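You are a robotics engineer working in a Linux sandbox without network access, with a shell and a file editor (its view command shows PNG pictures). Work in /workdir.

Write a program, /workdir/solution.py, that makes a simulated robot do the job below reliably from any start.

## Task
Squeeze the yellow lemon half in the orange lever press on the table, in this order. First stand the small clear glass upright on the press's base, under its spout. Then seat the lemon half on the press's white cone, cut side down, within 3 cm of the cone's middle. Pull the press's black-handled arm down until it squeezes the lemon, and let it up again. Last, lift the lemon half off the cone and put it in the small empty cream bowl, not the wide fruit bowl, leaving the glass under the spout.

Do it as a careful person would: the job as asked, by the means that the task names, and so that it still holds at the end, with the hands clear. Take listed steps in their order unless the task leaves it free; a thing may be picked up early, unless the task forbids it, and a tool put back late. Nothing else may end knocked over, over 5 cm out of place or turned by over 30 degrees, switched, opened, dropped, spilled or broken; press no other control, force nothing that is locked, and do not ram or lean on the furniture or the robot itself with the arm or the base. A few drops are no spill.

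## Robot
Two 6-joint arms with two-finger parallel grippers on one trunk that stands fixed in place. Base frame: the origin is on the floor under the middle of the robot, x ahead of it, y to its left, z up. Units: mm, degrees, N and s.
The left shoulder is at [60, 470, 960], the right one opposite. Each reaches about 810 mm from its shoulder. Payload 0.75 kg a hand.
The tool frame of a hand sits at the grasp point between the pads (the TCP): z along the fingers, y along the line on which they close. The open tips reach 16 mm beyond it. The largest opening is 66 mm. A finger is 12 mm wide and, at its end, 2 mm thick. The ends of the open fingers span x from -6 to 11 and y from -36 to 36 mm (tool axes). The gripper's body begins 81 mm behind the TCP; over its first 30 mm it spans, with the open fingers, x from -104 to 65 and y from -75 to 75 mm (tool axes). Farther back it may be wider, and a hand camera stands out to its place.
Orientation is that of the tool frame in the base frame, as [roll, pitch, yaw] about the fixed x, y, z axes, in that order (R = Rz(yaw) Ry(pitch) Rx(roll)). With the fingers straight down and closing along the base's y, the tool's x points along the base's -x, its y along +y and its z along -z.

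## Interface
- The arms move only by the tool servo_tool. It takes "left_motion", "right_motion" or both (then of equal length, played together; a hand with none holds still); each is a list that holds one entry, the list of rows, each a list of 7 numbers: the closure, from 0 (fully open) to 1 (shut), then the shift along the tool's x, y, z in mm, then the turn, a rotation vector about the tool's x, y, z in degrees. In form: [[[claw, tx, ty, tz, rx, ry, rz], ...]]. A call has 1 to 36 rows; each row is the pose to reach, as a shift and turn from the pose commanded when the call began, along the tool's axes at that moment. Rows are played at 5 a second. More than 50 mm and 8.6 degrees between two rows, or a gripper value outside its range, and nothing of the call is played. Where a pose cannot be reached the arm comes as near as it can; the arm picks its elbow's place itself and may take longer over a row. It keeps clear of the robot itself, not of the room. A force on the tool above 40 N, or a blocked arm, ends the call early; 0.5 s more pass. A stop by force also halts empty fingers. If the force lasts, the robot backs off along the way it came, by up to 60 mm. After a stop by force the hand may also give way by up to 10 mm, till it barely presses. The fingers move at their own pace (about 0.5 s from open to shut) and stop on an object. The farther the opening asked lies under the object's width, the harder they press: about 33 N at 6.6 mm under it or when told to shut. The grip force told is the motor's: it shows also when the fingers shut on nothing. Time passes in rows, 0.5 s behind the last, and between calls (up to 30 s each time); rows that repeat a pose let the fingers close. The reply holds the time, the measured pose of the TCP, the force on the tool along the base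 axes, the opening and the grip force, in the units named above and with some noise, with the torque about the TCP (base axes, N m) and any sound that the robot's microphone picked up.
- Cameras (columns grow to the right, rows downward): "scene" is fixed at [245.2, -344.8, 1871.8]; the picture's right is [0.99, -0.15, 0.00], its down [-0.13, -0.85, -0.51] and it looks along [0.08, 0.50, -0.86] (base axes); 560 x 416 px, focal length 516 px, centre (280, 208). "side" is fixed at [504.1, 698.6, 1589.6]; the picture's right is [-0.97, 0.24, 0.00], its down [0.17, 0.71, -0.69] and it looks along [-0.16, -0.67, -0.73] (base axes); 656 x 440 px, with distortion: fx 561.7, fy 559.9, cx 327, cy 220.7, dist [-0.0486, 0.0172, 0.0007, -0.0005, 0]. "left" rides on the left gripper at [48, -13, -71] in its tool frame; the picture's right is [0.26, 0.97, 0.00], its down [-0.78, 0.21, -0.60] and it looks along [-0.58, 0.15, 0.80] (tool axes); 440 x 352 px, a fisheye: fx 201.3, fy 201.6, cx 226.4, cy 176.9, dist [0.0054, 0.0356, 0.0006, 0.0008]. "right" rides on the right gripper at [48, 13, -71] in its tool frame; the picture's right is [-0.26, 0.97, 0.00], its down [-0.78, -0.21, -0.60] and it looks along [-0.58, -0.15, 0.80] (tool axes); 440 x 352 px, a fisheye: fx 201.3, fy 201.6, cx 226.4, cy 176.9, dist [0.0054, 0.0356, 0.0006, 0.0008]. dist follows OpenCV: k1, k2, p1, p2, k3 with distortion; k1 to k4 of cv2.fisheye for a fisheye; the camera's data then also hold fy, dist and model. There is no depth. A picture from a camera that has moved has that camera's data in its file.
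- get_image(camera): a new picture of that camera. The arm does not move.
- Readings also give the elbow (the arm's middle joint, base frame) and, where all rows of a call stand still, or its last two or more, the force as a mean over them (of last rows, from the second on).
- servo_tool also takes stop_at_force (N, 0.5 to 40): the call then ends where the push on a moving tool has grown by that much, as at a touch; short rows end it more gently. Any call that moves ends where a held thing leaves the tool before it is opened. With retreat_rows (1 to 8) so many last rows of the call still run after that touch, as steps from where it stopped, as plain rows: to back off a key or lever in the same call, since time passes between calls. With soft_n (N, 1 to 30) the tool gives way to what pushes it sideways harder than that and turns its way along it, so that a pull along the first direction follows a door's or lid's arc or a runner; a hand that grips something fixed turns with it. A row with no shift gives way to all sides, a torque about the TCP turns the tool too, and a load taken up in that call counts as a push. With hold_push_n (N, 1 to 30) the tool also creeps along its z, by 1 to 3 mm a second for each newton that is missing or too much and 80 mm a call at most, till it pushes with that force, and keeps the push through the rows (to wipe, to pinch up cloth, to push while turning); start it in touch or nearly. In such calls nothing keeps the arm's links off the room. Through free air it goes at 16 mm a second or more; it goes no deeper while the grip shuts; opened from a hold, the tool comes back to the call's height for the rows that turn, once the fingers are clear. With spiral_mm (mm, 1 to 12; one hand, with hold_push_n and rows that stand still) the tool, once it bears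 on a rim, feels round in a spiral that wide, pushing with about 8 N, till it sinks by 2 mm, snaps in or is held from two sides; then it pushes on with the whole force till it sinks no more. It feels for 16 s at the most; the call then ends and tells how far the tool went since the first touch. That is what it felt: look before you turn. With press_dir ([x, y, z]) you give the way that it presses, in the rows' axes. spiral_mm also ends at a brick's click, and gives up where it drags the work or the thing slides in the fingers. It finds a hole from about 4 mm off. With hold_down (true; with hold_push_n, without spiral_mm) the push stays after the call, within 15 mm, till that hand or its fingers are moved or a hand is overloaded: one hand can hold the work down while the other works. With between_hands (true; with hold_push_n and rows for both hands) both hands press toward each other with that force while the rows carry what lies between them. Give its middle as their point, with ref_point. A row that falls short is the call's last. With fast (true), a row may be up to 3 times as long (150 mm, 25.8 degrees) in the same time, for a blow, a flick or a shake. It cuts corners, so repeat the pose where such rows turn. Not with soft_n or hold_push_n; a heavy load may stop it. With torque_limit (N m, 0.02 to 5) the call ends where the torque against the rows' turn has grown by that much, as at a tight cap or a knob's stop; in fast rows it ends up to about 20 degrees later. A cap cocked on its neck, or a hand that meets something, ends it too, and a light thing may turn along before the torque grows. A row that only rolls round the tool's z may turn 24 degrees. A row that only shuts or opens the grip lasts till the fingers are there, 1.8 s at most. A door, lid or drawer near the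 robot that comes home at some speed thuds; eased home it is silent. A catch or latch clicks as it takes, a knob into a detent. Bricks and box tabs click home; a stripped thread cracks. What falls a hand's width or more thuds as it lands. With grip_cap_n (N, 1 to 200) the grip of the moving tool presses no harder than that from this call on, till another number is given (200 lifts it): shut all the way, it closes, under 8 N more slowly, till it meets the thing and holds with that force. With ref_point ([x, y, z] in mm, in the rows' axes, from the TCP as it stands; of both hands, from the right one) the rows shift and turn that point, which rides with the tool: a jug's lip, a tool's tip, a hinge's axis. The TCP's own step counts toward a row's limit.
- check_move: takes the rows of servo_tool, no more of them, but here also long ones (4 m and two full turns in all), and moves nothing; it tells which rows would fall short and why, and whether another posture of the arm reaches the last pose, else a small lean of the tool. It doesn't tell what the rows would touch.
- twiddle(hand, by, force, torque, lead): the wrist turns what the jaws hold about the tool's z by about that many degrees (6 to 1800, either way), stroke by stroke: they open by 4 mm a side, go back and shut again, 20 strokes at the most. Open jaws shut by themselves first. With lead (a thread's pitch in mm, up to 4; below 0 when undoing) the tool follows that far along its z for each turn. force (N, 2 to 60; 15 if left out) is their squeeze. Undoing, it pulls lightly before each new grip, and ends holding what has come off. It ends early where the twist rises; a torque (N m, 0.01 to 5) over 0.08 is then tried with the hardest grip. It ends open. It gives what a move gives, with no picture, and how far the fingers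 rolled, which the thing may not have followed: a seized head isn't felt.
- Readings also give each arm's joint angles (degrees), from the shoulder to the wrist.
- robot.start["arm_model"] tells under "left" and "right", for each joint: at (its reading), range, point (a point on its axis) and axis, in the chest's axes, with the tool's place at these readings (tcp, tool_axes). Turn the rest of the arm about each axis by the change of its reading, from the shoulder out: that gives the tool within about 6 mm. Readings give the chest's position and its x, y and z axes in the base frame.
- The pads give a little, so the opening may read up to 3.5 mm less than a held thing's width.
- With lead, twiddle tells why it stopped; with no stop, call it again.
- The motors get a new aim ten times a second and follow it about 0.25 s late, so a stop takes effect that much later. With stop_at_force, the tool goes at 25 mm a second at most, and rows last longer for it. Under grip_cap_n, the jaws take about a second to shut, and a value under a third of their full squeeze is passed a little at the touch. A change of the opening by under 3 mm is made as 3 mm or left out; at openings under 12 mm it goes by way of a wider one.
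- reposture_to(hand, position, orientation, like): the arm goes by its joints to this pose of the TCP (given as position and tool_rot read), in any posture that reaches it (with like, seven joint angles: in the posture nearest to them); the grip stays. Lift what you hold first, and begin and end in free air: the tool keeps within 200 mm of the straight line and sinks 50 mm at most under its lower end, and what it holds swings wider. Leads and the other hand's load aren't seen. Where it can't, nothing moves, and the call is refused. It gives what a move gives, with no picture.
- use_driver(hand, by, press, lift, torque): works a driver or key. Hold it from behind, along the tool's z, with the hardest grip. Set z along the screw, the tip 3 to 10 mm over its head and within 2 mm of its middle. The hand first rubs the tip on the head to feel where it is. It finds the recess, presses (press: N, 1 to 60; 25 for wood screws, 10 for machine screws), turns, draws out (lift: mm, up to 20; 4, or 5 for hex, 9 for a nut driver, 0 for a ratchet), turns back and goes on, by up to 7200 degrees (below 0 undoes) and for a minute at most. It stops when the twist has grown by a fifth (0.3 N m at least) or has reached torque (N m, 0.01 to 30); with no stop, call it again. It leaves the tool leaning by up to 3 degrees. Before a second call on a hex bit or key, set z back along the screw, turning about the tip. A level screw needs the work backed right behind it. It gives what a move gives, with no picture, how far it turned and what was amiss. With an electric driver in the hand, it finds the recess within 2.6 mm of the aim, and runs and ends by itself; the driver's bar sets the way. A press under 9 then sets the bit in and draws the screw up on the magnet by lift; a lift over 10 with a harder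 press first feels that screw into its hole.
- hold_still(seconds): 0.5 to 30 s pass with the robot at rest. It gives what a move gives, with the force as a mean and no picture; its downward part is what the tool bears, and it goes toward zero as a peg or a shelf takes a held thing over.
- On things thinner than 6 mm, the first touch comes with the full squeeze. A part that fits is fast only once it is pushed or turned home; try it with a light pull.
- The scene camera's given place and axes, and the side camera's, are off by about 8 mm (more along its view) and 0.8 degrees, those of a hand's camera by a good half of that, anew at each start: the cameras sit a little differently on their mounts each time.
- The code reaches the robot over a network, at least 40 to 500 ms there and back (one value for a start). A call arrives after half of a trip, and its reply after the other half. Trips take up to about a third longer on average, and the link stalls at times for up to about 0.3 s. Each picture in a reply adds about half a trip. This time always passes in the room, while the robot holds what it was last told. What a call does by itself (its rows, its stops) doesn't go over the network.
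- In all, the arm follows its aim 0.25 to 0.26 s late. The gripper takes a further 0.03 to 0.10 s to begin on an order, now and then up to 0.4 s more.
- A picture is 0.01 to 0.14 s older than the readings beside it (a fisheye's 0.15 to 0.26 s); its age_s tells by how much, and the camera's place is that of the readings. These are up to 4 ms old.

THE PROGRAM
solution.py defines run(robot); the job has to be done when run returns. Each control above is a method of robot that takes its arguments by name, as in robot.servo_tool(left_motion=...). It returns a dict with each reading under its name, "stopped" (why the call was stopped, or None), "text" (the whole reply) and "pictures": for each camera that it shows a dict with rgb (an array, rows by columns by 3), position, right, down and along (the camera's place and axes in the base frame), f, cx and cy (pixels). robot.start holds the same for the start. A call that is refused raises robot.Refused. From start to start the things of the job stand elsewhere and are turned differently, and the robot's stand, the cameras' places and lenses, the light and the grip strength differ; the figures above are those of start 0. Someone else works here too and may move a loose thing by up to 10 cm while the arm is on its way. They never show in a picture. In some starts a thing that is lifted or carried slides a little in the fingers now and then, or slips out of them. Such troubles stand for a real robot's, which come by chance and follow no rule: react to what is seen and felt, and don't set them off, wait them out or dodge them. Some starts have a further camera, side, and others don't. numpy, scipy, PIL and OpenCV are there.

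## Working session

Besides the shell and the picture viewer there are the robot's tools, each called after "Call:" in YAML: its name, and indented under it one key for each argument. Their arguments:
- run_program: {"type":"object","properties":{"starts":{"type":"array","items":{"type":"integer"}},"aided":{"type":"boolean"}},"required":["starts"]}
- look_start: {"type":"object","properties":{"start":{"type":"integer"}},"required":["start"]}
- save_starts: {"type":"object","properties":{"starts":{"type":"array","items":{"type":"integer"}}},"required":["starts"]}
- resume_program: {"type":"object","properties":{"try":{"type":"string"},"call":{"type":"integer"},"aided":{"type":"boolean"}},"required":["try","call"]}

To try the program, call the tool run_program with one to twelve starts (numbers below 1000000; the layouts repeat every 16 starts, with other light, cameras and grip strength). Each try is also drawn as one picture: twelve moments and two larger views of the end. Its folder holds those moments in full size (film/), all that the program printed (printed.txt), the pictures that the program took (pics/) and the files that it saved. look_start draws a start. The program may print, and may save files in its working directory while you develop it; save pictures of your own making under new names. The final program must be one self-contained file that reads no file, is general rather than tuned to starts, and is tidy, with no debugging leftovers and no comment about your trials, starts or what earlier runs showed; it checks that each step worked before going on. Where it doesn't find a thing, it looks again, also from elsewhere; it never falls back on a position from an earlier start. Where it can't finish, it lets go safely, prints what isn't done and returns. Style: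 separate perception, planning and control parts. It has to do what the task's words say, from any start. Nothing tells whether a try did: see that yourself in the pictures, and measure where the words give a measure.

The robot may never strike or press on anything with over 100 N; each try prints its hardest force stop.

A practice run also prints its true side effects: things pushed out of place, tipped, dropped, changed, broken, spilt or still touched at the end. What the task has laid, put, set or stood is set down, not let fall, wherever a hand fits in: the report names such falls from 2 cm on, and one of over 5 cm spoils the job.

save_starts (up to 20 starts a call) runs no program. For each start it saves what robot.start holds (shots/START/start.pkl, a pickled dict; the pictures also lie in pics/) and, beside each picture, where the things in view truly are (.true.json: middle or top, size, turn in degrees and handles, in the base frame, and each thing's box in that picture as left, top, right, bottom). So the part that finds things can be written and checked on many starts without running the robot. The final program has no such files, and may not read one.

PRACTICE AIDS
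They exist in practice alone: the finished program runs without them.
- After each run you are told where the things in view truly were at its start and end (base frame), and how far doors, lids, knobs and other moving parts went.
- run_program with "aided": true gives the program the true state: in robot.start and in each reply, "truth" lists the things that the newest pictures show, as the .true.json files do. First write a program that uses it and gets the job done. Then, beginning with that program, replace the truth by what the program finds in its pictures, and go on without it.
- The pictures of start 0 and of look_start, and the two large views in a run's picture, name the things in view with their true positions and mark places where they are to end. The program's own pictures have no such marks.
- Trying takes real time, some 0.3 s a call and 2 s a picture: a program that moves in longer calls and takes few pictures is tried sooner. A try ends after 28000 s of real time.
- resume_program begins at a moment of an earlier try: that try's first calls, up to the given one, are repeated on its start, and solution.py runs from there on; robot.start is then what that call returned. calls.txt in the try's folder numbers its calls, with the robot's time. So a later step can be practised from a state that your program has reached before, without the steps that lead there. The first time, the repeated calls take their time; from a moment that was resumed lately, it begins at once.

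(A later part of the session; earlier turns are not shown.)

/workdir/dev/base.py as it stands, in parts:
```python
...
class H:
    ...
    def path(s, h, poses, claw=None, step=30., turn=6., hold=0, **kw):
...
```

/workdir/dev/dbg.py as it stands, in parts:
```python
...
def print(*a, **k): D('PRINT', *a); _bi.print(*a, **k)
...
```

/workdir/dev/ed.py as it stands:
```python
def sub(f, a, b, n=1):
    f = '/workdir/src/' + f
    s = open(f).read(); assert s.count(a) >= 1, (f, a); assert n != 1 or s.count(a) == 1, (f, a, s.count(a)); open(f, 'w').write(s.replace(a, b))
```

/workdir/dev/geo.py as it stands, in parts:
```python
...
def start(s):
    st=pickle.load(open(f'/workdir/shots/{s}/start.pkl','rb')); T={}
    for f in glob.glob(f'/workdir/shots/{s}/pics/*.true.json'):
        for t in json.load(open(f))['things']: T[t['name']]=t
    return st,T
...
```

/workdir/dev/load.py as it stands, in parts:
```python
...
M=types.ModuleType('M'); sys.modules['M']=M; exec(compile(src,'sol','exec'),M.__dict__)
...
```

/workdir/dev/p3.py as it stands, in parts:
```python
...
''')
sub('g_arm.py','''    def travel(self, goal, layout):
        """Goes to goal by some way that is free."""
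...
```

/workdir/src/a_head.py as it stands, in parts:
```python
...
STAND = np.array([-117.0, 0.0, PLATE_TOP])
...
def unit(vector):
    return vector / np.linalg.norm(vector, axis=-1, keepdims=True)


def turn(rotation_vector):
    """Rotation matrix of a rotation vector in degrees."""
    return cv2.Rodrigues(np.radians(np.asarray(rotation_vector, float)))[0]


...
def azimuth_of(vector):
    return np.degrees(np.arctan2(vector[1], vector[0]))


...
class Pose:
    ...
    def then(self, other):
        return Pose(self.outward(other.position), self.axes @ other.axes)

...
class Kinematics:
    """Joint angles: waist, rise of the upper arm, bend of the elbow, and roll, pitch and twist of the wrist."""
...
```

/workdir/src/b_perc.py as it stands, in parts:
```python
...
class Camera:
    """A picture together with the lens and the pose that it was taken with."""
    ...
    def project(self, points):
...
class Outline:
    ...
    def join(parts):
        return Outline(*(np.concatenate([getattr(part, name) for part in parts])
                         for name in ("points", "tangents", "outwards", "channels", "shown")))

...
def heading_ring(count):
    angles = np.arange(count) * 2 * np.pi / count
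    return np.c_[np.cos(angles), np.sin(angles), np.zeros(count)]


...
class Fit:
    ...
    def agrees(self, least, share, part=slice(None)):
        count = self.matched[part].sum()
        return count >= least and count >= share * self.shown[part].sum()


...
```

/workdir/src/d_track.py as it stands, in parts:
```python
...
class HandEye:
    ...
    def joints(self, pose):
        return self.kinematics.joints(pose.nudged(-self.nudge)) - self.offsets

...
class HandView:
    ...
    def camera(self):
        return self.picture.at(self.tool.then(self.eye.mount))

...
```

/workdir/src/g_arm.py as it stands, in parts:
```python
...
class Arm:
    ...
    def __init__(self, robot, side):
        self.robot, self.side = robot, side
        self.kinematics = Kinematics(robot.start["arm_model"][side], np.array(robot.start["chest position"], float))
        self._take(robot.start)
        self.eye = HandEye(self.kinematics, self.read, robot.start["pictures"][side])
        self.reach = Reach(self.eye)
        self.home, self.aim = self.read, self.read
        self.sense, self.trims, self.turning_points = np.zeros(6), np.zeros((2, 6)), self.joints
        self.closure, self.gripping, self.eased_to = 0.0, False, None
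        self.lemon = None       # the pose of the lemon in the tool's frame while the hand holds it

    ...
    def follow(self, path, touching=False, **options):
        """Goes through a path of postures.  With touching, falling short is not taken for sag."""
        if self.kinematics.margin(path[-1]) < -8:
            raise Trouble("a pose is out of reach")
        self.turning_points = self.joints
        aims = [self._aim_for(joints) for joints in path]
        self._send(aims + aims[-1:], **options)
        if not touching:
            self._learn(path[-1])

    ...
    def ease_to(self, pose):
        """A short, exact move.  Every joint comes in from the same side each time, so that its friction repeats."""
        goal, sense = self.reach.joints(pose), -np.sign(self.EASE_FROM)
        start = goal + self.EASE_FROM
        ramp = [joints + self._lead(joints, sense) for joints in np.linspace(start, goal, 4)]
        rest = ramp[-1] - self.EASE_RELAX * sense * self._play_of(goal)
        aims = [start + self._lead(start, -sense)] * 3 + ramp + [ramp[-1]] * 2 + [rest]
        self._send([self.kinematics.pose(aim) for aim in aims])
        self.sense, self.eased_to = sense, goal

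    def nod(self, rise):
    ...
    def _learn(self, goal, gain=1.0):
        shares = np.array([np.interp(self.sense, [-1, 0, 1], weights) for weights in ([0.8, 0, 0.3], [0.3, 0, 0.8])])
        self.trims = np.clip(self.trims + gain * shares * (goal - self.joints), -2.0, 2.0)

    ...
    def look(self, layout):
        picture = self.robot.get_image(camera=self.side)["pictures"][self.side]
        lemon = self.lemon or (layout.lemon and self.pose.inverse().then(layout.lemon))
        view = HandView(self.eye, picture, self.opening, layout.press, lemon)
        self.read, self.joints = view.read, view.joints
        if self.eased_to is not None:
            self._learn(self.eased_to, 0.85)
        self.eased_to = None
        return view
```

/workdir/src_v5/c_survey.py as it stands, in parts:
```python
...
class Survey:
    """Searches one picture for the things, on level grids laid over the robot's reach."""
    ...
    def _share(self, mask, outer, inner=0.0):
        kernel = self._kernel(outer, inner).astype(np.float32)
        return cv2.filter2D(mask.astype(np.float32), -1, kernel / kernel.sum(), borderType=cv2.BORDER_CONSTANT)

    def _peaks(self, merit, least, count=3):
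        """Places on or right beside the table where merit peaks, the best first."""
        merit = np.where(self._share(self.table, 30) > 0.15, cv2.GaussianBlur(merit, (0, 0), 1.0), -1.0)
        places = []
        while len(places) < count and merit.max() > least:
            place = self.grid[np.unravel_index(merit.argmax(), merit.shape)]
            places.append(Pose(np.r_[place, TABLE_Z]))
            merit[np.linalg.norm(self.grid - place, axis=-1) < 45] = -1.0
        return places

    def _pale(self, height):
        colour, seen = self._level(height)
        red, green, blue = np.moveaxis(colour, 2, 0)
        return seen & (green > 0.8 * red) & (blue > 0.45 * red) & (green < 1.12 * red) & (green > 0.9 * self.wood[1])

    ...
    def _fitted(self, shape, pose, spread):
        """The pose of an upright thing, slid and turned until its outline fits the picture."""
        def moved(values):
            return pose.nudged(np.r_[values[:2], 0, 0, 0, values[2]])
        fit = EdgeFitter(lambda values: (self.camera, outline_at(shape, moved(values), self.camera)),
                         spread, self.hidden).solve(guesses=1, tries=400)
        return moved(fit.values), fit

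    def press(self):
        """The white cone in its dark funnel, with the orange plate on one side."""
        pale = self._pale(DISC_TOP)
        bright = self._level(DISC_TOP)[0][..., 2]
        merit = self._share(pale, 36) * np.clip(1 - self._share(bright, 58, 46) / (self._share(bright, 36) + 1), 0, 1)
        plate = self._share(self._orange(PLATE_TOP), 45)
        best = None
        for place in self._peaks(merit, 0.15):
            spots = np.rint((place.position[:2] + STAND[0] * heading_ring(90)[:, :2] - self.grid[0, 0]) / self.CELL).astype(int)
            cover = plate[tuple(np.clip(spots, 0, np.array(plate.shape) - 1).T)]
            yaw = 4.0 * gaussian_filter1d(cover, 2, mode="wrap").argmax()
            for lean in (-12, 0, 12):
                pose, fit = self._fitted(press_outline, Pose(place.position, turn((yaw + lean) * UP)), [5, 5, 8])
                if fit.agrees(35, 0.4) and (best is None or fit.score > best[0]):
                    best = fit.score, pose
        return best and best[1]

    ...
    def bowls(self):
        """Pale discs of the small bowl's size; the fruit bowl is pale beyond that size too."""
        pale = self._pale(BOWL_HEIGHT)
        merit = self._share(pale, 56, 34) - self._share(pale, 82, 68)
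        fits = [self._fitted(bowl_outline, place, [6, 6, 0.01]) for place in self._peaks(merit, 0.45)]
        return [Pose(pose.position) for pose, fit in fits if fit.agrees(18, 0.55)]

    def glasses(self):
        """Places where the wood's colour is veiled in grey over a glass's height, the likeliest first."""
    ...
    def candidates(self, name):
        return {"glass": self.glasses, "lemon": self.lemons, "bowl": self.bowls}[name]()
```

```bash
cd /workdir; cat dev/load.py; cat > dev/ease.py <<'EOF'
import sys, pickle, numpy as np, glob
sys.path.insert(0,'/workdir/dev')
from load import M
from scipy.spatial.transform import Rotation
np.set_printoptions(precision=2, suppress=True, linewidth=220)
st=pickle.load(open('/workdir/shots/0/start.pkl','rb'))
K=M.Kinematics(st['arm_model']['left'], np.array(st['chest position'],float))
def pose(r): return M.Pose(np.array(r['left_position'],float), Rotation.from_euler('xyz', r['left_tool_rot'], degrees=True).as_matrix())
for run in sys.argv[1:]:
    L=pickle.load(open(f'/workdir/runs/{run}/log.pkl','rb'))
    txt={int(l.split()[0][1:]):l for l in open(f'/workdir/runs/{run}/dbg.txt') if l.startswith('  #')}
    aim=pose(L[0]['read']) if L[0]['kind']=='pic' else None
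    out=[]
    for i,e in enumerate(L):
        if e['kind']!='move' or 'left_motion' not in e['args']: continue
        rows=e['args']['left_motion'][0]
        ps=[aim.then(M.Pose(np.array(r[1:4]), M.turn(r[4:]))) for r in rows]
        aim=ps[-1]
        if e['read']['stopped']: aim=pose(e['read'])
        if '_balance_lemon.ease_to' in txt[e['n']]:
            a=K.joints(ps[-2]); j=K.joints(pose(e['read']))
            nx=L[i+1]; 
            out.append(j-a); print(e['n'], a, j-a, np.array(e['read']['left_joint angles']) if 'left_joint angles' in e['read'] else '')
    out=np.array(out); print(run, 'std', out.std(0))
EOF
python3 dev/ease.py 015_start23 015_start20 014_start12
```

```text
import glob, sys, types
src=''.join(open(f).read() for f in sorted(glob.glob('/workdir/src/*.py')))
M=types.ModuleType('M'); sys.modules['M']=M; exec(compile(src,'sol','exec'),M.__dict__)
open('/workdir/dev/sol_all.txt','w').write(src)
68 [-44.48  66.71  97.86  60.25  32.81 -89.4 ] [ 0.12 -0.11 -0.53  0.39  0.19  0.13] [ 44.4  12.2   0.  108.5 -60.6  33.   89.2]
70 [-44.22  66.91  97.73  59.9   32.78 -88.79] [ 0.32  0.18 -0.17 -0.41  0.03  0.94] [ 43.9  11.7   0.  108.7 -59.4  32.9  87.8]
72 [-44.35  66.77  97.38  60.31  33.1  -88.95] [ 0.13 -0.1  -0.05  0.2   0.2   0.11] [ 44.2  12.1   0.  108.5 -60.4  33.2  88.7]
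74 [-44.3   66.84  97.13  60.15  33.24 -88.65] [ 0.05  0.02 -0.38 -0.06  0.43  0.22] [ 44.2  11.9   0.  108.  -60.   33.6  88.3]
76 [-44.22  66.81  97.12  59.74  33.23 -88.31] [-0.03  0.1  -0.06  0.12  0.31  0.17] [ 44.2  11.9   0.  108.3 -59.9  33.5  88.1]
78 [-44.09  66.75  96.93  59.51  33.23 -87.84] [ 0.24  0.08 -0.12  0.44 -0.05 -0.14] [ 43.8  12.    0.  108.  -59.8  33.2  87.8]
80 [-44.25  66.75  97.04  59.65  33.36 -88.06] [ 0.18  0.31  0.13 -0.07 -0.12  0.28] [ 44.1  11.7   0.  108.4 -59.5  33.3  87.6]
82 [-44.17  66.69  96.95  59.76  33.24 -88.09] [ 0.21  0.25  0.22  0.15 -0.02  0.12] [ 43.9  11.8   0.  108.4 -59.8  33.2  87.8]
84 [-44.25  66.56  96.71  59.64  33.45 -87.92] [ 0.22  0.01 -0.17  0.49  0.12 -0.19] [ 44.   12.2   0.  107.7 -59.9  33.6  87.8]
86 [-44.26  66.72  96.89  59.34  33.37 -87.86] [ 0.23  0.05 -0.48 -0.35  0.26  0.75] [ 44.   12.    0.  107.7 -58.9  33.6  87. ]
88 [-44.28  66.75  97.11  59.65  33.33 -88.16] [ 0.04  0.08 -0.49 -0.46  0.35  0.88] [ 44.2  11.9   0.  107.8 -59.1  33.6  87.1]
90 [-44.08  66.82  97.29  59.72  33.05 -88.11] [ 0.14 -0.03 -0.35  0.11  0.47  0.19] [ 43.9  12.    0.  108.1 -59.8  33.5  87.8]
92 [-44.28  66.73  97.1   59.39  33.37 -88.04] [ 0.14 -0.01 -0.08  0.29 -0.01 -0.11] [ 44.1  12.1   0.  108.2 -59.4  33.4  87.9]
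94 [-44.23  66.86  97.1   59.73  33.3  -88.18] [ 0.19 -0.03 -0.36 -0.17  0.46  0.41] [ 44.   11.9   0.  108.  -59.4  33.7  87.6]
96 [-44.33  66.72  96.93  59.28  33.53 -87.84] [0.16 0.18 0.14 0.23 0.06 0.02] [ 44.1  11.9   0.  108.2 -59.4  33.5  87.7]
98 [-44.18  66.72  96.65  58.59  33.44 -87.09] [ 0.3   0.17 -0.2   0.32  0.09 -0.15] [ 43.9  11.9   0.  107.6 -58.9  33.6  87.1]
100 [-44.24  66.7   96.82  58.46  33.42 -87.19] [-0.1   0.35  0.47  0.84  0.2  -0.83] [ 44.3  11.7   0.  108.5 -59.1  33.6  87.7]
102 [-44.04  66.54  96.42  58.54  33.37 -86.97] [ 0.04  0.03 -0.01  0.71  0.32 -0.5 ] [ 44.   12.2   0.  107.6 -59.1  33.7  87.2]
104 [-44.04  66.68  96.53  58.31  33.35 -86.82] [ 0.01 -0.17 -0.3  -0.12  0.31  0.43] [ 44.   12.3   0.  107.4 -58.   33.6  86.1]
106 [-44.01  66.97  97.11  59.64  32.96 -88.12] [ 0.17 -0.   -0.02  0.5   0.11 -0.14] [ 43.8  11.8   0.  108.3 -60.   33.1  88. ]
108 [-44.08  66.85  96.81  58.73  33.23 -87.24] [-0.21 -0.22 -0.33  0.04  0.37 -0.05] [ 44.3  12.1   0.  107.7 -58.7  33.6  87.2]
110 [-43.77  67.09  97.05  58.78  32.82 -87.26] [ 0.3   0.02 -0.23  0.24  0.12  0.13] [ 43.5  11.7   0.  108.  -59.   33.   87.1]
116 [-43.76  66.76  96.88  58.21  33.23 -86.27] [ 0.09  0.2  -0.13 -0.05  0.09  0.24] [ 43.6  11.8   0.  108.  -58.   33.3  85.9]
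118 [-43.9   66.77  97.03  59.05  32.94 -87.29] [ 0.12  0.11 -0.04  0.66 -0.03 -0.39] [ 43.7  11.9   0.  108.2 -59.6  32.9  87.5]
120 [-43.98  66.74  96.81  58.42  33.21 -86.59] [ 0.1  -0.04 -0.11  0.21  0.22  0.15] [ 43.8  12.1   0.  107.9 -58.4  33.3  86.1]
122 [-44.06  66.9   96.93  58.88  33.08 -87.17] [-0.11  0.04 -0.07 -0.1   0.29  0.18] [ 44.1  11.9   0.  108.  -58.6  33.4  86.7]
124 [-43.85  66.94  97.02  59.36  32.79 -87.54] [ 0.18  0.04 -0.14 -0.11  0.24  0.34] [ 43.7  11.8   0.  108.1 -59.2  33.   87.1]
126 [-44.05  66.8   96.85  59.19  33.15 -87.39] [-0.04 -0.09 -0.53 -0.07  0.48  0.28] [ 44.1  12.1   0.  107.5 -59.1  33.6  87. ]
128 [-43.92  66.88  97.02  58.87  33.08 -87.03] [ 0.21  0.19 -0.08  0.12 -0.01  0.29] [ 43.7  11.7   0.  108.1 -58.8  33.1  86.5]
130 [-44.01  66.81  97.05  59.06  32.96 -87.38] [ 0.04 -0.02 -0.12  0.16  0.12  0.01] [ 43.9  12.    0.  108.2 -59.2  33.   87.2]
015_start23 std [0.13 0.13 0.22 0.31 0.17 0.36]
36 [-43.34  53.9   75.36  30.78  31.38 -47.34] [-0.01 -0.1  -0.72  0.43  0.41  0.08] [ 43.3  25.    0.   85.7 -31.1  31.9  47.1]
38 [-43.23  53.92  75.75  30.98  30.76 -47.68] [ 0.17  0.06 -0.45  0.46  0.35 -0.06] [ 43.1  24.8   0.   86.6 -31.4  31.1  47.7]
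40 [-43.36  53.7   75.3   30.94  31.16 -47.64] [ 0.15  0.26 -0.12  0.5   0.26  0.03] [ 43.2  24.8   0.   86.4 -31.3  31.5  47.4]
42 [-43.41  53.53  75.18  31.32  31.06 -47.95] [ 0.08  0.01 -0.07  0.48  0.37 -0.24] [ 43.3  25.3   0.   86.3 -31.6  31.5  47.9]
44 [-43.45  53.54  74.76  31.3   31.52 -47.72] [ 0.15 -0.09 -0.05  0.08  0.54  0.07] [ 43.3  25.3   0.   85.9 -31.3  32.   47.4]
46 [-43.52  53.56  74.58  31.64  31.57 -48.  ] [0.08 0.09 0.08 0.22 0.05 0.08] [ 43.4  25.1   0.   85.8 -31.7  31.7  47.7]
48 [-43.25  53.68  74.76  30.61  31.19 -47.25] [ 0.01 -0.14 -0.36 -0.02  0.66  0.35] [ 43.2  25.3   0.   85.6 -30.5  31.8  46.7]
50 [-43.32  53.74  75.03  31.6   31.05 -47.94] [ 0.09 -0.09 -0.35  0.36  0.32 -0.13] [ 43.2  25.2   0.   85.8 -31.8  31.4  47.8]
52 [-43.36  53.8   75.12  31.33  31.2  -47.79] [ 0.17  0.12  0.26  0.44 -0.1  -0.43] [ 43.2  24.9   0.   86.5 -31.6  31.2  48.1]
54 [-43.49  53.63  74.7   31.36  31.64 -47.76] [ 0.06 -0.12 -0.4   0.19  0.4   0.01] [ 43.4  25.3   0.   85.5 -31.5  32.   47.6]
56 [-43.25  53.78  75.03  30.64  31.2  -47.31] [ 0.2   0.32 -0.17 -0.45  0.12  0.86] [ 43.1  24.7   0.   86.  -30.3  31.4  46.5]
015_start20 std [0.07 0.15 0.26 0.28 0.21 0.32]
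38 [-43.02  53.16  75.48  34.15  26.96 -47.38] [ 0.11 -0.03 -0.12  0.4   0.02 -0.06] [ 42.9  25.7   0.   86.5 -34.4  27.1  47.3]
40 [-42.82  53.23  75.47  34.27  26.95 -46.98] [0.14 0.01 0.18 0.29 0.26 0.12] [ 42.7  25.6   0.   86.8 -34.5  27.3  46.7]
42 [-42.82  53.12  75.28  34.7   26.84 -47.29] [0.22 0.06 0.33 0.26 0.08 0.04] [ 42.6  25.6   0.   86.8 -34.7  27.   47. ]
44 [-42.84  53.09  74.87  34.58  27.13 -47.04] [-0.07 -0.1   0.01  0.9   0.33 -0.74] [ 42.8  25.8   0.   86.  -35.2  27.5  47.4]
46 [-42.71  53.14  74.92  33.76  27.3  -46.31] [ 0.05 -0.23 -0.26  0.57  0.53 -0.11] [ 42.7  25.9   0.   85.9 -34.3  27.8  46.3]
118 [-45.79  50.06  70.57  42.5   37.44 -63.45] [ 0.27 -0.16 -0.52 -0.23  0.2   0.57] [ 45.5  28.9   0.   81.2 -42.1  37.6  62.7]
120 [-45.95  50.11  70.86  44.48  37.27 -64.91] [ 0.16 -0.58 -0.98 -0.09  0.62  0.29] [ 45.8  29.2   0.   81.2 -44.3  37.8  64.5]
122 [-45.96  50.29  70.96  44.98  37.27 -65.38] [ 0.23 -0.25 -0.45 -0.04  0.35  0.33] [ 45.7  28.7   0.   81.7 -44.9  37.7  65. ]
124 [-46.    50.23  70.89  45.1   37.14 -65.65] [ 0.11 -0.21 -0.37 -0.05  0.12  0.38] [ 45.8  28.8   0.   81.7 -44.9  37.2  65. ]
126 [-45.8   50.2   70.8   44.18  37.26 -64.59] [ 0.22 -0.22 -0.3   0.2   0.07  0.33] [ 45.6  28.8   0.   81.6 -44.3  37.4  64.1]
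128 [-45.82  50.28  70.78  44.09  37.21 -64.58] [ 0.23 -0.24 -0.65 -0.23  0.46  0.64] [ 45.6  28.8   0.   81.3 -43.8  37.8  63.8]
014_start12 std [0.09 0.16 0.36 0.34 0.19 0.37]
```

```bash
cd /workdir; cp -r src src_v6; cd dev; cat > /tmp/e1.py <<'EOF'
from ed import sub
sub('g_arm.py', """        self.closure, self.gripping, self.eased_to = 0.0, False, None
""", """        self.closure, self.gripping = 0.0, False
        self.eased_to, self.eases = None, 0
""")
sub('g_arm.py', """        self.turning_points = self.joints
        aims = [self._aim_for""", """        self.turning_points, self.eases = self.joints, 0
        aims = [self._aim_for""")
sub('g_arm.py', """        self.sense, self.eased_to = sense, goal
""", """        self.sense, self.eased_to, self.eases = sense, goal, self.eases + 1
""")
sub('g_arm.py', """self._learn(self.eased_to, 0.85)""", """self._learn(self.eased_to, max(1 / self.eases, 0.25))""")
EOF
PYTHONPATH=. python3 /tmp/e1.py; cd ..; head -30 runs/015_start16/dbg.txt | cut -c1-220; ls runs/015_start16 runs/015_start16/pics | head -30
```

```text
STEP look_around
  #1 picture scene
  #2 t=6.2 l _views.travel r15 p=[320.8, 256.7, 1032.9] F=[0.5, -0.2, 5.7] w=65.9 gf=0.1  
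  #3 view press=True 89/100 new=[ 1.6  8.5  3.4 -4.4  2.   3.2] tool=[ 322.8  265.5 1036.2]
     locate glass 12/12 shift=[-3.   5.8 -0.2] -> None | true [418.0, -98.0, 790.0] tilt 0
     locate lemon 48/56 shift=[12.7  5.  -0.2] -> [294.7 -45.  745. ] | true [287.0, -57.0, 763.0] tilt 0 err [ 1.6 -0.2  0. ]
PRINT look_around: the bowl is not where it was
STEP find_again bowl
  #4 t=10.9 l park.travel r15 p=[299.4, 469.2, 1160.1] F=[2.4, -2.2, -7.5] w=65.9 gf=0.1  
  #5 picture scene
  #6 picture side
END find_again None press [498.  109.8 745. ] glass [429. -92. 745.] lemon [294.7 -45.  745. ] bowl [409.  272.4 745. ]
STEP look_around
  #7 t=18.3 l _views.travel r16 p=[319.9, 247.8, 1033.4] F=[0.7, 1.4, 5.5] w=65.9 gf=0.1  
  #8 view press=True 107/120 new=[ 1.   1.  -0.4 -0.3  0.  -0.3] tool=[ 321.4  257.8 1035.7]
     locate glass 0/0 shift=[0. 0. 0.] -> None | true [418.0, -98.0, 790.0] tilt 0
     locate lemon 51/56 shift=[-0.5  0.   0. ] -> [294.2 -45.  745. ] | true [287.0, -57.0, 763.0] tilt 0 err [ 1.1 -0.1  0. ]
     locate bowl 48/48 shift=[ 0.8 -3.8  0.8] -> [409.8 268.6 745. ] | true [402.0, 258.0, 771.0] tilt 0 err [-2.1 -0.2 -0.3]
END look_around True press [498.  109.8 745. ] glass [429. -92. 745.] lemon [294.2 -45.  745. ] bowl [409.8 268.6 745. ]
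STEP stand_glass
PLAN plan_glass_pick 0.55 tilt 46 y 32 az -10
PLAN plan_glass_pick 0.55 tilt 46 y 32 az -10
  #9 t=36.8 l _come_near.travel r19 p=[356.7, -67.3, 913.9] F=[-5.1, 18.3, 1.5] w=65.9 gf=0.0  
  #10 view press=True 22/23 new=[ 1.2  0.7 -0.3  0.3  0.1  0.1] tool=[363.5 -46.9 906.8]
     locate glass 59/76 shift=[-3.4  5.9 -0.7] -> [425.6 -86.1 745. ] | true [418.0, -98.0, 790.0] tilt 0 err [1.9 1.3 0. ]
  #11 t=39.2 l _come_near.open_to r3 p=[356.9, -69.5, 914.9] F=[-0.3, -1.5, 3.5] w=30.1 gf=0.0  
  #12 t=41.1 l _come_near.move r6 p=[409.6, -72.0, 878.0] F=[-8.9, 18.6, 3.3] w=30.1 gf=0.2  
  #13 view press=True 15/17 new=[-1.4 -0.8 -0.1 -0.1 -0.   0.1] tool=[416.3 -52.1 872.1]
     locate glass 42/66 shift=[ 0.9 -1.  -0.2] -> [426.5 -87.1 745. ] | true [418.0, -98.0, 790.0] tilt 0 err [2.8 0.3 0. ]
PLAN plan_glass_carry 0.55 tilt 46 y 32 az -10
runs/015_start16:
calls.txt
dbg.txt
film
film.png
log.pkl
pics
printed.txt
solution.py

runs/015_start16/pics:
000_left.json
000_left.png
000_right.json
000_right.png
000_scene.json
000_scene.png
000_side.json
000_side.png
001_scene.json
001_scene.png
004_left.json
004_left.png
006_scene.json
006_scene.png
007_side.json
007_side.png
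010_left.json
010_left.png
013_left.json
```

```bash
cd /workdir; cat > dev/t20.py <<'EOF'
import sys, pickle, numpy as np, cv2
sys.path.insert(0,'/workdir/dev')
from load import M
L=pickle.load(open('/workdir/runs/015_start16/log.pkl','rb'))
ims=[]
for e in L[:7]:
    if e['kind']=='pic' and e['cam'] in('scene','side'):
        s=M.Survey(M.Camera(e['pic'])); pale=s._pale(M.BOWL_HEIGHT)
        merit=s._share(pale,56,34)-s._share(pale,82,68)
        pk=s._peaks(merit,0.2); print(e['n'],e['cam'],s.wood,[(p.position, merit[tuple(np.rint((p.position[:2]-s.grid[0,0])/3).astype(int))]) for p in pk])
        for p in pk:
            pose,fit=s._fitted(M.bowl_outline,p,[6,6,0.01]); print('  ',pose.position,fit.matched.sum(),fit.shown.sum())
        ims.append(cv2.resize(e['pic']['rgb'],(840,624)))
cv2.imwrite('/workdir/v/m.png',np.hstack(ims[:2])[...,::-1])
EOF
python3 dev/t20.py
```

```text
1 scene [104.93763   62.939674  29.587626] [(array([408., 271., 745.]), np.float32(1.0)), (array([528., 124., 745.]), np.float32(0.6260515)), (array([576., 139., 745.]), np.float32(0.50519544))]
   [404.49233266 271.30814094 745.        ] 26 48
   [525.37823402 122.32786797 745.        ] 14 44
   [576.75389842 133.86811353 745.        ] 13 40
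5 scene [105.013535  62.98706   29.622828] [(array([408., 271., 745.]), np.float32(1.0)), (array([528., 124., 745.]), np.float32(0.62435055)), (array([573., 139., 745.]), np.float32(0.5008969))]
   [404.49557818 271.28425041 745.        ] 26 48
   [525.35435523 122.35372662 745.        ] 13 44
   [575.43273828 136.84517099 745.        ] 12 40
6 side [131.3259    75.079796  34.698753] [(array([411., 283., 745.]), np.float32(0.91223407)), (array([849., 118., 745.]), np.float32(0.6536987)), (array([576., 250., 745.]), np.float32(0.5222353))]
   [414.41070543 286.92434572 745.        ] 31 32
   [843.72371742 120.01324464 745.        ] 8 32
   [577.32097247 243.67562876 745.        ] 20 32
```

View /workdir/v/m.png

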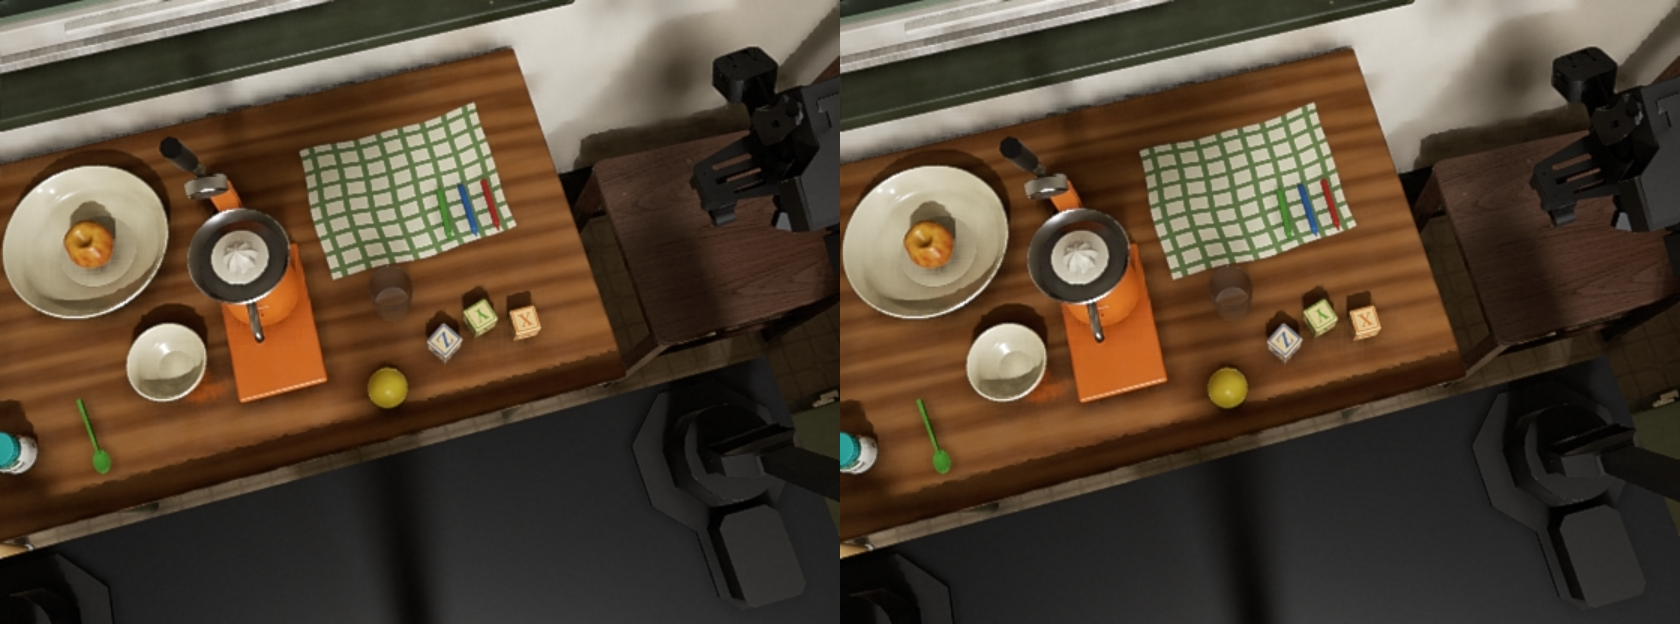

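```bash
cd /workdir; ls shots | tr '\n' ' '; ls shots/0 shots/0/pics; cat > dev/t21.py <<'EOF'
import sys, pickle, numpy as np, cv2, glob, json
sys.path.insert(0,'/workdir/dev')
from load import M
np.set_printoptions(precision=2, suppress=True)
def items():
    for d in sorted(glob.glob('/workdir/shots/*')):
        st=pickle.load(open(d+'/start.pkl','rb'))
        T={}
        for f in glob.glob(d+'/pics/*.true.json'):
            j=json.load(open(f)); 
            for t in (j['things'] if isinstance(j,dict) else j): T[t['name']]=t
        for c in ('scene','side'):
            if c in st['pictures']: yield d.split('/')[-1],c,st['pictures'][c],T
if __name__=='__main__':
  for d,c,pic,T in items():
    s=M.Survey(M.Camera(pic)); pale=s._pale(M.BOWL_HEIGHT)
    merit=s._share(pale,56,34)-s._share(pale,82,68)
    out=[]
    for p in s._peaks(merit,0.4):
        pose,fit=s._fitted(M.bowl_outline,p,[6,6,0.01])
        m=merit[tuple(np.rint((p.position[:2]-s.grid[0,0])/3).astype(int))]
        ok=np.linalg.norm(pose.position[:2]-T['dessert bowl']['centre'][:2])<45
        out.append(f"{'TRUE' if ok else 'f'} {m:.2f} {fit.matched.sum()}/{fit.shown.sum()}")
    print(d,c,' | '.join(out))
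EOF
python3 dev/t21.py
```

```text
0 1 10 11 12 13 14 15 2 3 4 5 6 7 8 9 shots/0:
pics
start.pkl

shots/0/pics:
000_left.json
000_left.png
000_left.true.json
000_right.json
000_right.png
000_right.true.json
000_scene.json
000_scene.png
000_scene.true.json
000_side.json
000_side.png
000_side.true.json
0 scene TRUE 0.90 37/37 | f 0.68 13/39 | f 0.60 11/33
0 side TRUE 0.86 38/39 | f 0.64 13/34 | f 0.59 6/33
1 scene TRUE 1.00 41/41 | f 0.74 12/39 | f 0.48 10/35
1 side f 0.66 13/34 | f 0.56 12/34 | f 0.53 12/41
10 scene TRUE 1.00 48/48 | f 0.61 11/36 | f 0.45 7/39
10 side TRUE 0.97 34/34 | f 0.64 13/32 | f 0.61 5/35
11 scene TRUE 1.00 44/44 | f 0.54 3/12 | f 0.53 13/40
11 side TRUE 1.00 38/38 | f 0.69 7/32 | f 0.60 12/34
12 scene TRUE 0.99 48/48 | f 0.75 19/48 | f 0.66 2/14
12 side TRUE 0.94 33/33 | f 0.50 8/32 | f 0.49 15/33
13 scene TRUE 0.92 28/37 | f 0.63 18/39 | f 0.54 7/34
13 side TRUE 0.98 34/38 | f 0.58 12/33 | f 0.55 8/32
14 scene TRUE 1.00 43/43 | f 0.49 8/37 | f 0.47 18/48
14 side TRUE 1.00 38/38 | f 0.62 11/33 | f 0.60 8/33
15 scene TRUE 1.00 48/48 | f 0.67 14/48 | f 0.51 13/35
15 side TRUE 1.00 33/33 | f 0.55 12/34 | f 0.51 8/33
2 scene TRUE 1.00 48/48 | f 0.71 12/42 | f 0.56 4/28
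2 side TRUE 0.95 32/32 | f 0.61 8/31 | f 0.55 12/32
3 scene TRUE 0.72 43/43 | f 0.66 8/21 | f 0.56 5/18
3 side TRUE 0.93 30/32 | f 0.71 11/32 | f 0.61 10/32
4 scene TRUE 1.00 48/48 | f 0.78 17/48 | f 0.46 11/40
4 side TRUE 1.00 33/33 | f 0.52 8/33 | f 0.49 16/34
5 scene TRUE 1.00 48/48 | f 0.68 12/44 | f 0.63 11/34
5 side TRUE 1.00 33/33 | f 0.58 19/34 | f 0.55 8/48
6 scene TRUE 1.00 41/48 | f 0.61 8/27 | f 0.58 12/27
6 side TRUE 0.64 41/42 | f 0.64 15/33 | f 0.52 10/35
7 scene TRUE 1.00 36/37 | f 0.65 5/33 | f 0.67 11/42
7 side TRUE 1.00 39/39 | f 0.56 11/33 | f 0.54 13/34
8 scene TRUE 1.00 48/48 | f 0.58 19/48 | f 0.53 10/30
8 side TRUE 0.56 27/33 | f 0.56 12/33 | f 0.54 8/31
9 scene TRUE 0.97 36/39 | f 0.52 10/35 | f 0.52 12/43
9 side TRUE 0.99 36/36 | f 0.61 3/32 | f 0.56 10/32
```

Call:
save_starts:
  starts: [100,101,102,103,104,105,106,107,108,109,110,111,112,113,114,115,116,117,118,119]

```text
shots/100: start.pkl, pics/000_scene.true.json, pics/000_right.true.json, pics/000_left.true.json, pics/000_side.true.json
shots/101: start.pkl, pics/000_scene.true.json, pics/000_right.true.json, pics/000_left.true.json, pics/000_side.true.json
shots/102: start.pkl, pics/000_scene.true.json, pics/000_right.true.json, pics/000_left.true.json, pics/000_side.true.json
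shots/103: start.pkl, pics/000_scene.true.json, pics/000_right.true.json, pics/000_left.true.json, pics/000_side.true.json
shots/104: start.pkl, pics/000_scene.true.json, pics/000_right.true.json, pics/000_left.true.json, pics/000_side.true.json
shots/105: start.pkl, pics/000_scene.true.json, pics/000_right.true.json, pics/000_left.true.json, pics/000_side.true.json
shots/106: start.pkl, pics/000_scene.true.json, pics/000_right.true.json, pics/000_left.true.json, pics/000_side.true.json
shots/107: start.pkl, pics/000_scene.true.json, pics/000_right.true.json, pics/000_left.true.json, pics/000_side.true.json
shots/108: start.pkl, pics/000_scene.true.json, pics/000_right.true.json, pics/000_left.true.json, pics/000_side.true.json
shots/109: start.pkl, pics/000_scene.true.json, pics/000_right.true.json, pics/000_left.true.json, pics/000_side.true.json
shots/110: start.pkl, pics/000_scene.true.json, pics/000_right.true.json, pics/000_left.true.json, pics/000_side.true.json
shots/111: start.pkl, pics/000_scene.true.json, pics/000_right.true.json, pics/000_left.true.json, pics/000_side.true.json
shots/112: start.pkl, pics/000_scene.true.json, pics/000_right.true.json, pics/000_left.true.json, pics/000_side.true.json
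shots/113: start.pkl, pics/000_scene.true.json, pics/000_right.true.json, pics/000_left.true.json, pics/000_side.true.json
shots/114: start.pkl, pics/000_scene.true.json, pics/000_right.true.json, pics/000_left.true.json, pics/000_side.true.json
shots/115: start.pkl, pics/000_scene.true.json, pics/000_right.true.json, pics/000_left.true.json, pics/000_side.true.json
shots/116: start.pkl, pics/000_scene.true.json, pics/000_right.true.json, pics/000_left.true.json, pics/000_side.true.json
shots/117: start.pkl, pics/000_scene.true.json, pics/000_right.true.json, pics/000_left.true.json, pics/000_side.true.json
shots/118: start.pkl, pics/000_scene.true.json, pics/000_right.true.json, pics/000_left.true.json, pics/000_side.true.json
shots/119: start.pkl, pics/000_scene.true.json, pics/000_right.true.json, pics/000_left.true.json, pics/000_side.true.json
```

```bash
cd /workdir/dev; cat > /tmp/e2.py <<'EOF'
from ed import sub
sub('c_survey.py', """    def _peaks(self, merit, least, count=3):""", """    def _read(self, grid, places):
        cells = np.rint((places[..., :2] - self.grid[0, 0]) / self.CELL).astype(int)
        return grid[tuple(np.clip(cells, 0, np.array(grid.shape) - 1).T)]

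    def _peaks(self, merit, least, count=3):""")
sub('c_survey.py', """            spots = np.rint((place.position[:2] + STAND[0] * heading_ring(90)[:, :2] - self.grid[0, 0]) / self.CELL).astype(int)
            cover = plate[tuple(np.clip(spots, 0, np.array(plate.shape) - 1).T)]
""", """            cover = self._read(plate, place.position + STAND[0] * heading_ring(90))
""")
sub('c_survey.py', """        return [Pose(pose.position) for pose, fit in fits if fit.agrees(18, 0.55)]""",
"""        return [Pose(pose.position) for pose, fit in fits if fit.agrees(18, 1.27 - self._read(merit, pose.position))]""")
EOF
PYTHONPATH=. python3 /tmp/e2.py; ls
```

```text
004_start1.fr
004_start13.fr
004_start24.fr
base.py
bias.pkl
chg.py
dbg.py
e1.py
e2.py
e3.py
ease.py
ed.py
fing0.py
fit0.pkl
fit0.py
geo.py
load.py
mont.py
ov.py
p1.py
p2.py
p3.py
res.py
rl.py
rv.py
sol_all.txt
t1.py
t10.py
t11.py
t12.py
t13.py
t14.py
t15.py
t16.py
t17.py
t18.py
t19.py
t2.py
t20.py
t21.py
t22.py
t23.py
t24.py
t25.py
t26.py
t27.py
t28.py
t29.py
t3.py
t30.py
t31.py
t4.py
t5.py
t6.py
t7.py
t8.py
t9.py
vw.py
x1.py
x2.py
x3.py
x4.py
x5.py
x6.py
x7.py
xc.py
```

Call:
save_starts:
  starts: [120,121,122,123,124,125,126,127,128,129,130,131,132,133,134,135,136,137,138,139]

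```text
shots/120: start.pkl, pics/000_scene.true.json, pics/000_right.true.json, pics/000_left.true.json, pics/000_side.true.json
shots/121: start.pkl, pics/000_scene.true.json, pics/000_right.true.json, pics/000_left.true.json, pics/000_side.true.json
shots/122: start.pkl, pics/000_scene.true.json, pics/000_right.true.json, pics/000_left.true.json, pics/000_side.true.json
shots/123: start.pkl, pics/000_scene.true.json, pics/000_right.true.json, pics/000_left.true.json, pics/000_side.true.json
shots/124: start.pkl, pics/000_scene.true.json, pics/000_right.true.json, pics/000_left.true.json, pics/000_side.true.json
shots/125: start.pkl, pics/000_scene.true.json, pics/000_right.true.json, pics/000_left.true.json, pics/000_side.true.json
shots/126: start.pkl, pics/000_scene.true.json, pics/000_right.true.json, pics/000_left.true.json, pics/000_side.true.json
shots/127: start.pkl, pics/000_scene.true.json, pics/000_right.true.json, pics/000_left.true.json, pics/000_side.true.json
shots/128: start.pkl, pics/000_scene.true.json, pics/000_right.true.json, pics/000_left.true.json, pics/000_side.true.json
shots/129: start.pkl, pics/000_scene.true.json, pics/000_right.true.json, pics/000_left.true.json, pics/000_side.true.json
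shots/130: start.pkl, pics/000_scene.true.json, pics/000_right.true.json, pics/000_left.true.json, pics/000_side.true.json
shots/131: start.pkl, pics/000_scene.true.json, pics/000_right.true.json, pics/000_left.true.json, pics/000_side.true.json
shots/132: start.pkl, pics/000_scene.true.json, pics/000_right.true.json, pics/000_left.true.json, pics/000_side.true.json
shots/133: start.pkl, pics/000_scene.true.json, pics/000_right.true.json, pics/000_left.true.json, pics/000_side.true.json
shots/134: start.pkl, pics/000_scene.true.json, pics/000_right.true.json, pics/000_left.true.json, pics/000_side.true.json
shots/135: start.pkl, pics/000_scene.true.json, pics/000_right.true.json, pics/000_left.true.json, pics/000_side.true.json
shots/136: start.pkl, pics/000_scene.true.json, pics/000_right.true.json, pics/000_left.true.json, pics/000_side.true.json
shots/137: start.pkl, pics/000_scene.true.json, pics/000_right.true.json, pics/000_left.true.json, pics/000_side.true.json
shots/138: start.pkl, pics/000_scene.true.json, pics/000_right.true.json, pics/000_left.true.json, pics/000_side.true.json
shots/139: start.pkl, pics/000_scene.true.json, pics/000_right.true.json, pics/000_left.true.json, pics/000_side.true.json
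```

Call:
save_starts:
  starts: [140,141,142,143,144,145,146,147,148,149,150,151,152,153,154,155,156,157,158,159]

```text
shots/140: start.pkl, pics/000_scene.true.json, pics/000_right.true.json, pics/000_left.true.json, pics/000_side.true.json
shots/141: start.pkl, pics/000_scene.true.json, pics/000_right.true.json, pics/000_left.true.json, pics/000_side.true.json
shots/142: start.pkl, pics/000_scene.true.json, pics/000_right.true.json, pics/000_left.true.json, pics/000_side.true.json
shots/143: start.pkl, pics/000_scene.true.json, pics/000_right.true.json, pics/000_left.true.json, pics/000_side.true.json
shots/144: start.pkl, pics/000_scene.true.json, pics/000_right.true.json, pics/000_left.true.json, pics/000_side.true.json
shots/145: start.pkl, pics/000_scene.true.json, pics/000_right.true.json, pics/000_left.true.json, pics/000_side.true.json
shots/146: start.pkl, pics/000_scene.true.json, pics/000_right.true.json, pics/000_left.true.json, pics/000_side.true.json
shots/147: start.pkl, pics/000_scene.true.json, pics/000_right.true.json, pics/000_left.true.json, pics/000_side.true.json
shots/148: start.pkl, pics/000_scene.true.json, pics/000_right.true.json, pics/000_left.true.json, pics/000_side.true.json
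shots/149: start.pkl, pics/000_scene.true.json, pics/000_right.true.json, pics/000_left.true.json, pics/000_side.true.json
shots/150: start.pkl, pics/000_scene.true.json, pics/000_right.true.json, pics/000_left.true.json, pics/000_side.true.json
shots/151: start.pkl, pics/000_scene.true.json, pics/000_right.true.json, pics/000_left.true.json, pics/000_side.true.json
shots/152: start.pkl, pics/000_scene.true.json, pics/000_right.true.json, pics/000_left.true.json, pics/000_side.true.json
shots/153: start.pkl, pics/000_scene.true.json, pics/000_right.true.json, pics/000_left.true.json, pics/000_side.true.json
shots/154: start.pkl, pics/000_scene.true.json, pics/000_right.true.json, pics/000_left.true.json, pics/000_side.true.json
shots/155: start.pkl, pics/000_scene.true.json, pics/000_right.true.json, pics/000_left.true.json, pics/000_side.true.json
shots/156: start.pkl, pics/000_scene.true.json, pics/000_right.true.json, pics/000_left.true.json, pics/000_side.true.json
shots/157: start.pkl, pics/000_scene.true.json, pics/000_right.true.json, pics/000_left.true.json, pics/000_side.true.json
shots/158: start.pkl, pics/000_scene.true.json, pics/000_right.true.json, pics/000_left.true.json, pics/000_side.true.json
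shots/159: start.pkl, pics/000_scene.true.json, pics/000_right.true.json, pics/000_left.true.json, pics/000_side.true.json
```

```bash
cd /workdir; cat > dev/sv.py <<'EOF'
import sys, pickle, numpy as np
sys.path.insert(0,'/workdir/dev')
from t21 import items, M
np.set_printoptions(precision=0, suppress=True)
N=dict(glass='juice glass',lemon='lemon half',bowl='dessert bowl')
for d,c,pic,T in items():
    if c not in sys.argv[1:]: continue
    s=M.Survey(M.Camera(pic)); p=s.press(); out=[]
    pv=np.array(T['citrus press arm']['pivot'][:2]); st=np.array(T['juice spout stand']['top'][:2]); u=M.unit(pv-st)
    tp=(pv-82*u+st+117*u)/2
    if p is None: out.append('PRESS-NONE'); sh=np.zeros(2)
    else:
        sh=tp-p.position[:2]; dy=(M.azimuth_of(p.axes[:,0])-M.azimuth_of(u))
        out.append(f"press {np.linalg.norm(sh):.0f} {dy:.1f}"+(' BAD' if np.linalg.norm(sh)>55 or abs(dy)>3 else ''))
    for n,tn in N.items():
        if tn not in T: out.append(n+' notruth'); continue
        e=[np.linalg.norm(q.position[:2]+sh-T[tn]['centre'][:2]) for q in s.candidates(n)]
        out.append(f"{n} {np.array(e)}"+(' BAD' if not e or e[0]>30 else ''))
    print(d,c,' | '.join(out),flush=True)
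EOF
python3 dev/sv.py scene > /tmp/scene.txt & python3 dev/sv.py side > /tmp/side.txt; wait; wc -l /tmp/scene.txt /tmp/side.txt; grep -E "BAD|NONE|notruth" /tmp/scene.txt /tmp/side.txt; sort -k4 -n -r /tmp/scene.txt | head -8
```

```text
   76 /tmp/scene.txt
   76 /tmp/side.txt
  152 total
/tmp/scene.txt:110 scene press 13 1.9 | glass [750.  14. 771.] BAD | lemon [3.] | bowl [6.]
/tmp/scene.txt:151 scene press 5 0.7 | glass [112. 437.   5.] BAD | lemon [10.] | bowl [1.]
/tmp/side.txt:1 side press 11 -1.6 | glass [491. 242. 449.] BAD | lemon [12.] | bowl [] BAD
/tmp/side.txt:100 side press 6 -0.9 | glass [ 49. 326. 177.] BAD | lemon [6.] | bowl [2.]
/tmp/side.txt:103 side press 5 -0.4 | glass [ 36. 196. 461.] BAD | lemon [9.] | bowl [2.]
/tmp/side.txt:106 side press 6 1.9 | glass [ 5. 40. 51.] | lemon [11.] | bowl [] BAD
/tmp/side.txt:107 side press 8 0.1 | glass [282. 270.  13.] BAD | lemon [7.] | bowl [1.]
/tmp/side.txt:109 side press 17 -0.0 | glass [  2. 248. 304.] | lemon [6.] | bowl [] BAD
/tmp/side.txt:11 side press 7 0.1 | glass [  6.  42. 346.] | lemon [] BAD | bowl [1.]
/tmp/side.txt:112 side press 9 -1.0 | glass [10. 38. 54.] | lemon [4.] | bowl [] BAD
/tmp/side.txt:114 side press 6 -0.9 | glass [425.   9. 213.] BAD | lemon [10.] | bowl [5.]
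/tmp/side.txt:115 side press 7 -0.4 | glass [153.  23.  34.] BAD | lemon [6.] | bowl [2.]
/tmp/side.txt:116 side press 4 -1.1 | glass [ 32. 329. 236.] BAD | lemon [14.] | bowl [3.]
/tmp/side.txt:117 side press 8 -0.9 | glass [601. 573. 552.] BAD | lemon [9.] | bowl [2.]
/tmp/side.txt:118 side press 10 0.3 | glass [  4.  48. 610.] | lemon [9.] | bowl [] BAD
/tmp/side.txt:124 side press 9 0.1 | glass [629. 600. 469.] BAD | lemon [17.] | bowl [1.]
/tmp/side.txt:125 side press 5 -0.1 | glass [409. 322. 402.] BAD | lemon [10.] | bowl [2.]
/tmp/side.txt:128 side press 9 -1.5 | glass [145. 428. 157.] BAD | lemon [12.] | bowl [3.]
/tmp/side.txt:13 side press 13 -0.7 | glass [438.   3. 302.] BAD | lemon [10.] | bowl [5.]
/tmp/side.txt:132 side press 9 -0.4 | glass [404.  12. 437.] BAD | lemon [11.] | bowl [2.]
/tmp/side.txt:133 side press 9 -0.5 | glass [251.  40.  14.] BAD | lemon [5.] | bowl [1.]
/tmp/side.txt:141 side press 12 -9.8 BAD | glass [139.   7.  56.] BAD | lemon [1.] | bowl [2.]
/tmp/side.txt:145 side press 5 -0.9 | glass [ 17. 174. 398.] | lemon [5.] | bowl [] BAD
/tmp/side.txt:148 side press 11 0.1 | glass [356. 427.  46.] BAD | lemon [16.] | bowl [3.]
/tmp/side.txt:149 side press 9 1.3 | glass [ 9. 38. 55.] | lemon [6.] | bowl [] BAD
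/tmp/side.txt:152 side press 1 -23.1 BAD | glass [  1.  66. 194.] | lemon [5.] | bowl [1.]
/tmp/side.txt:155 side press 9 -0.7 | glass [434.   2. 541.] BAD | lemon [13.] | bowl [1.]
/tmp/side.txt:6 side press 11 -1.8 | glass [177. 209. 123.] BAD | lemon [13.] | bowl [2.]
13 scene press 31 -2.0 | glass [ 11. 237. 256.] | lemon [10.] | bowl [10.]
143 scene press 28 -0.5 | glass [  3. 523. 230.] | lemon [11.] | bowl [5.]
9 scene press 27 -1.6 | glass [ 10. 243. 288.] | lemon [11.] | bowl [9.]
111 scene press 25 -0.1 | glass [  1. 226. 304.] | lemon [8.] | bowl [2.]
4 scene press 24 0.8 | glass [  7. 281. 231.] | lemon [7.] | bowl [3.]
153 scene press 22 0.2 | glass [  7. 241. 509.] | lemon [7.] | bowl [5.]
106 scene press 22 0.7 | glass [ 11. 185. 295.] | lemon [6.] | bowl [5.]
130 scene press 20 0.3 | glass [  2. 225. 256.] | lemon [5.] | bowl [2.]
```

```bash
cd /workdir; cat > dev/t32.py <<'EOF'
import sys, pickle, numpy as np, cv2
sys.path.insert(0,'/workdir/dev')
from load import M
ims=[]
for d in sys.argv[1:]:
    st=pickle.load(open(f'/workdir/shots/{d}/start.pkl','rb')); pic=st['pictures']['scene']
    s=M.Survey(M.Camera(pic)); im=cv2.resize(pic['rgb'],None,fx=1.6,fy=1.6)
    for k,g in enumerate(s.glasses()):
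        p=s.camera.project(g.position+45*M.UP)*1.6; cv2.circle(im,tuple(map(int,p)),30,(0,255,0),1); cv2.putText(im,str(k),tuple(map(int,p+30)),0,0.6,(0,255,0))
        print(d,g.position)
    ims.append(im)
cv2.imwrite('/workdir/v/m.png',np.hstack(ims)[...,::-1])
EOF
python3 dev/t32.py 110 151
```

```text
110 [468. 817. 745.]
110 [426.  58. 745.]
110 [594. 820. 745.]
151 [309. -23. 745.]
151 [531. 445. 745.]
151 [414.  22. 745.]
```

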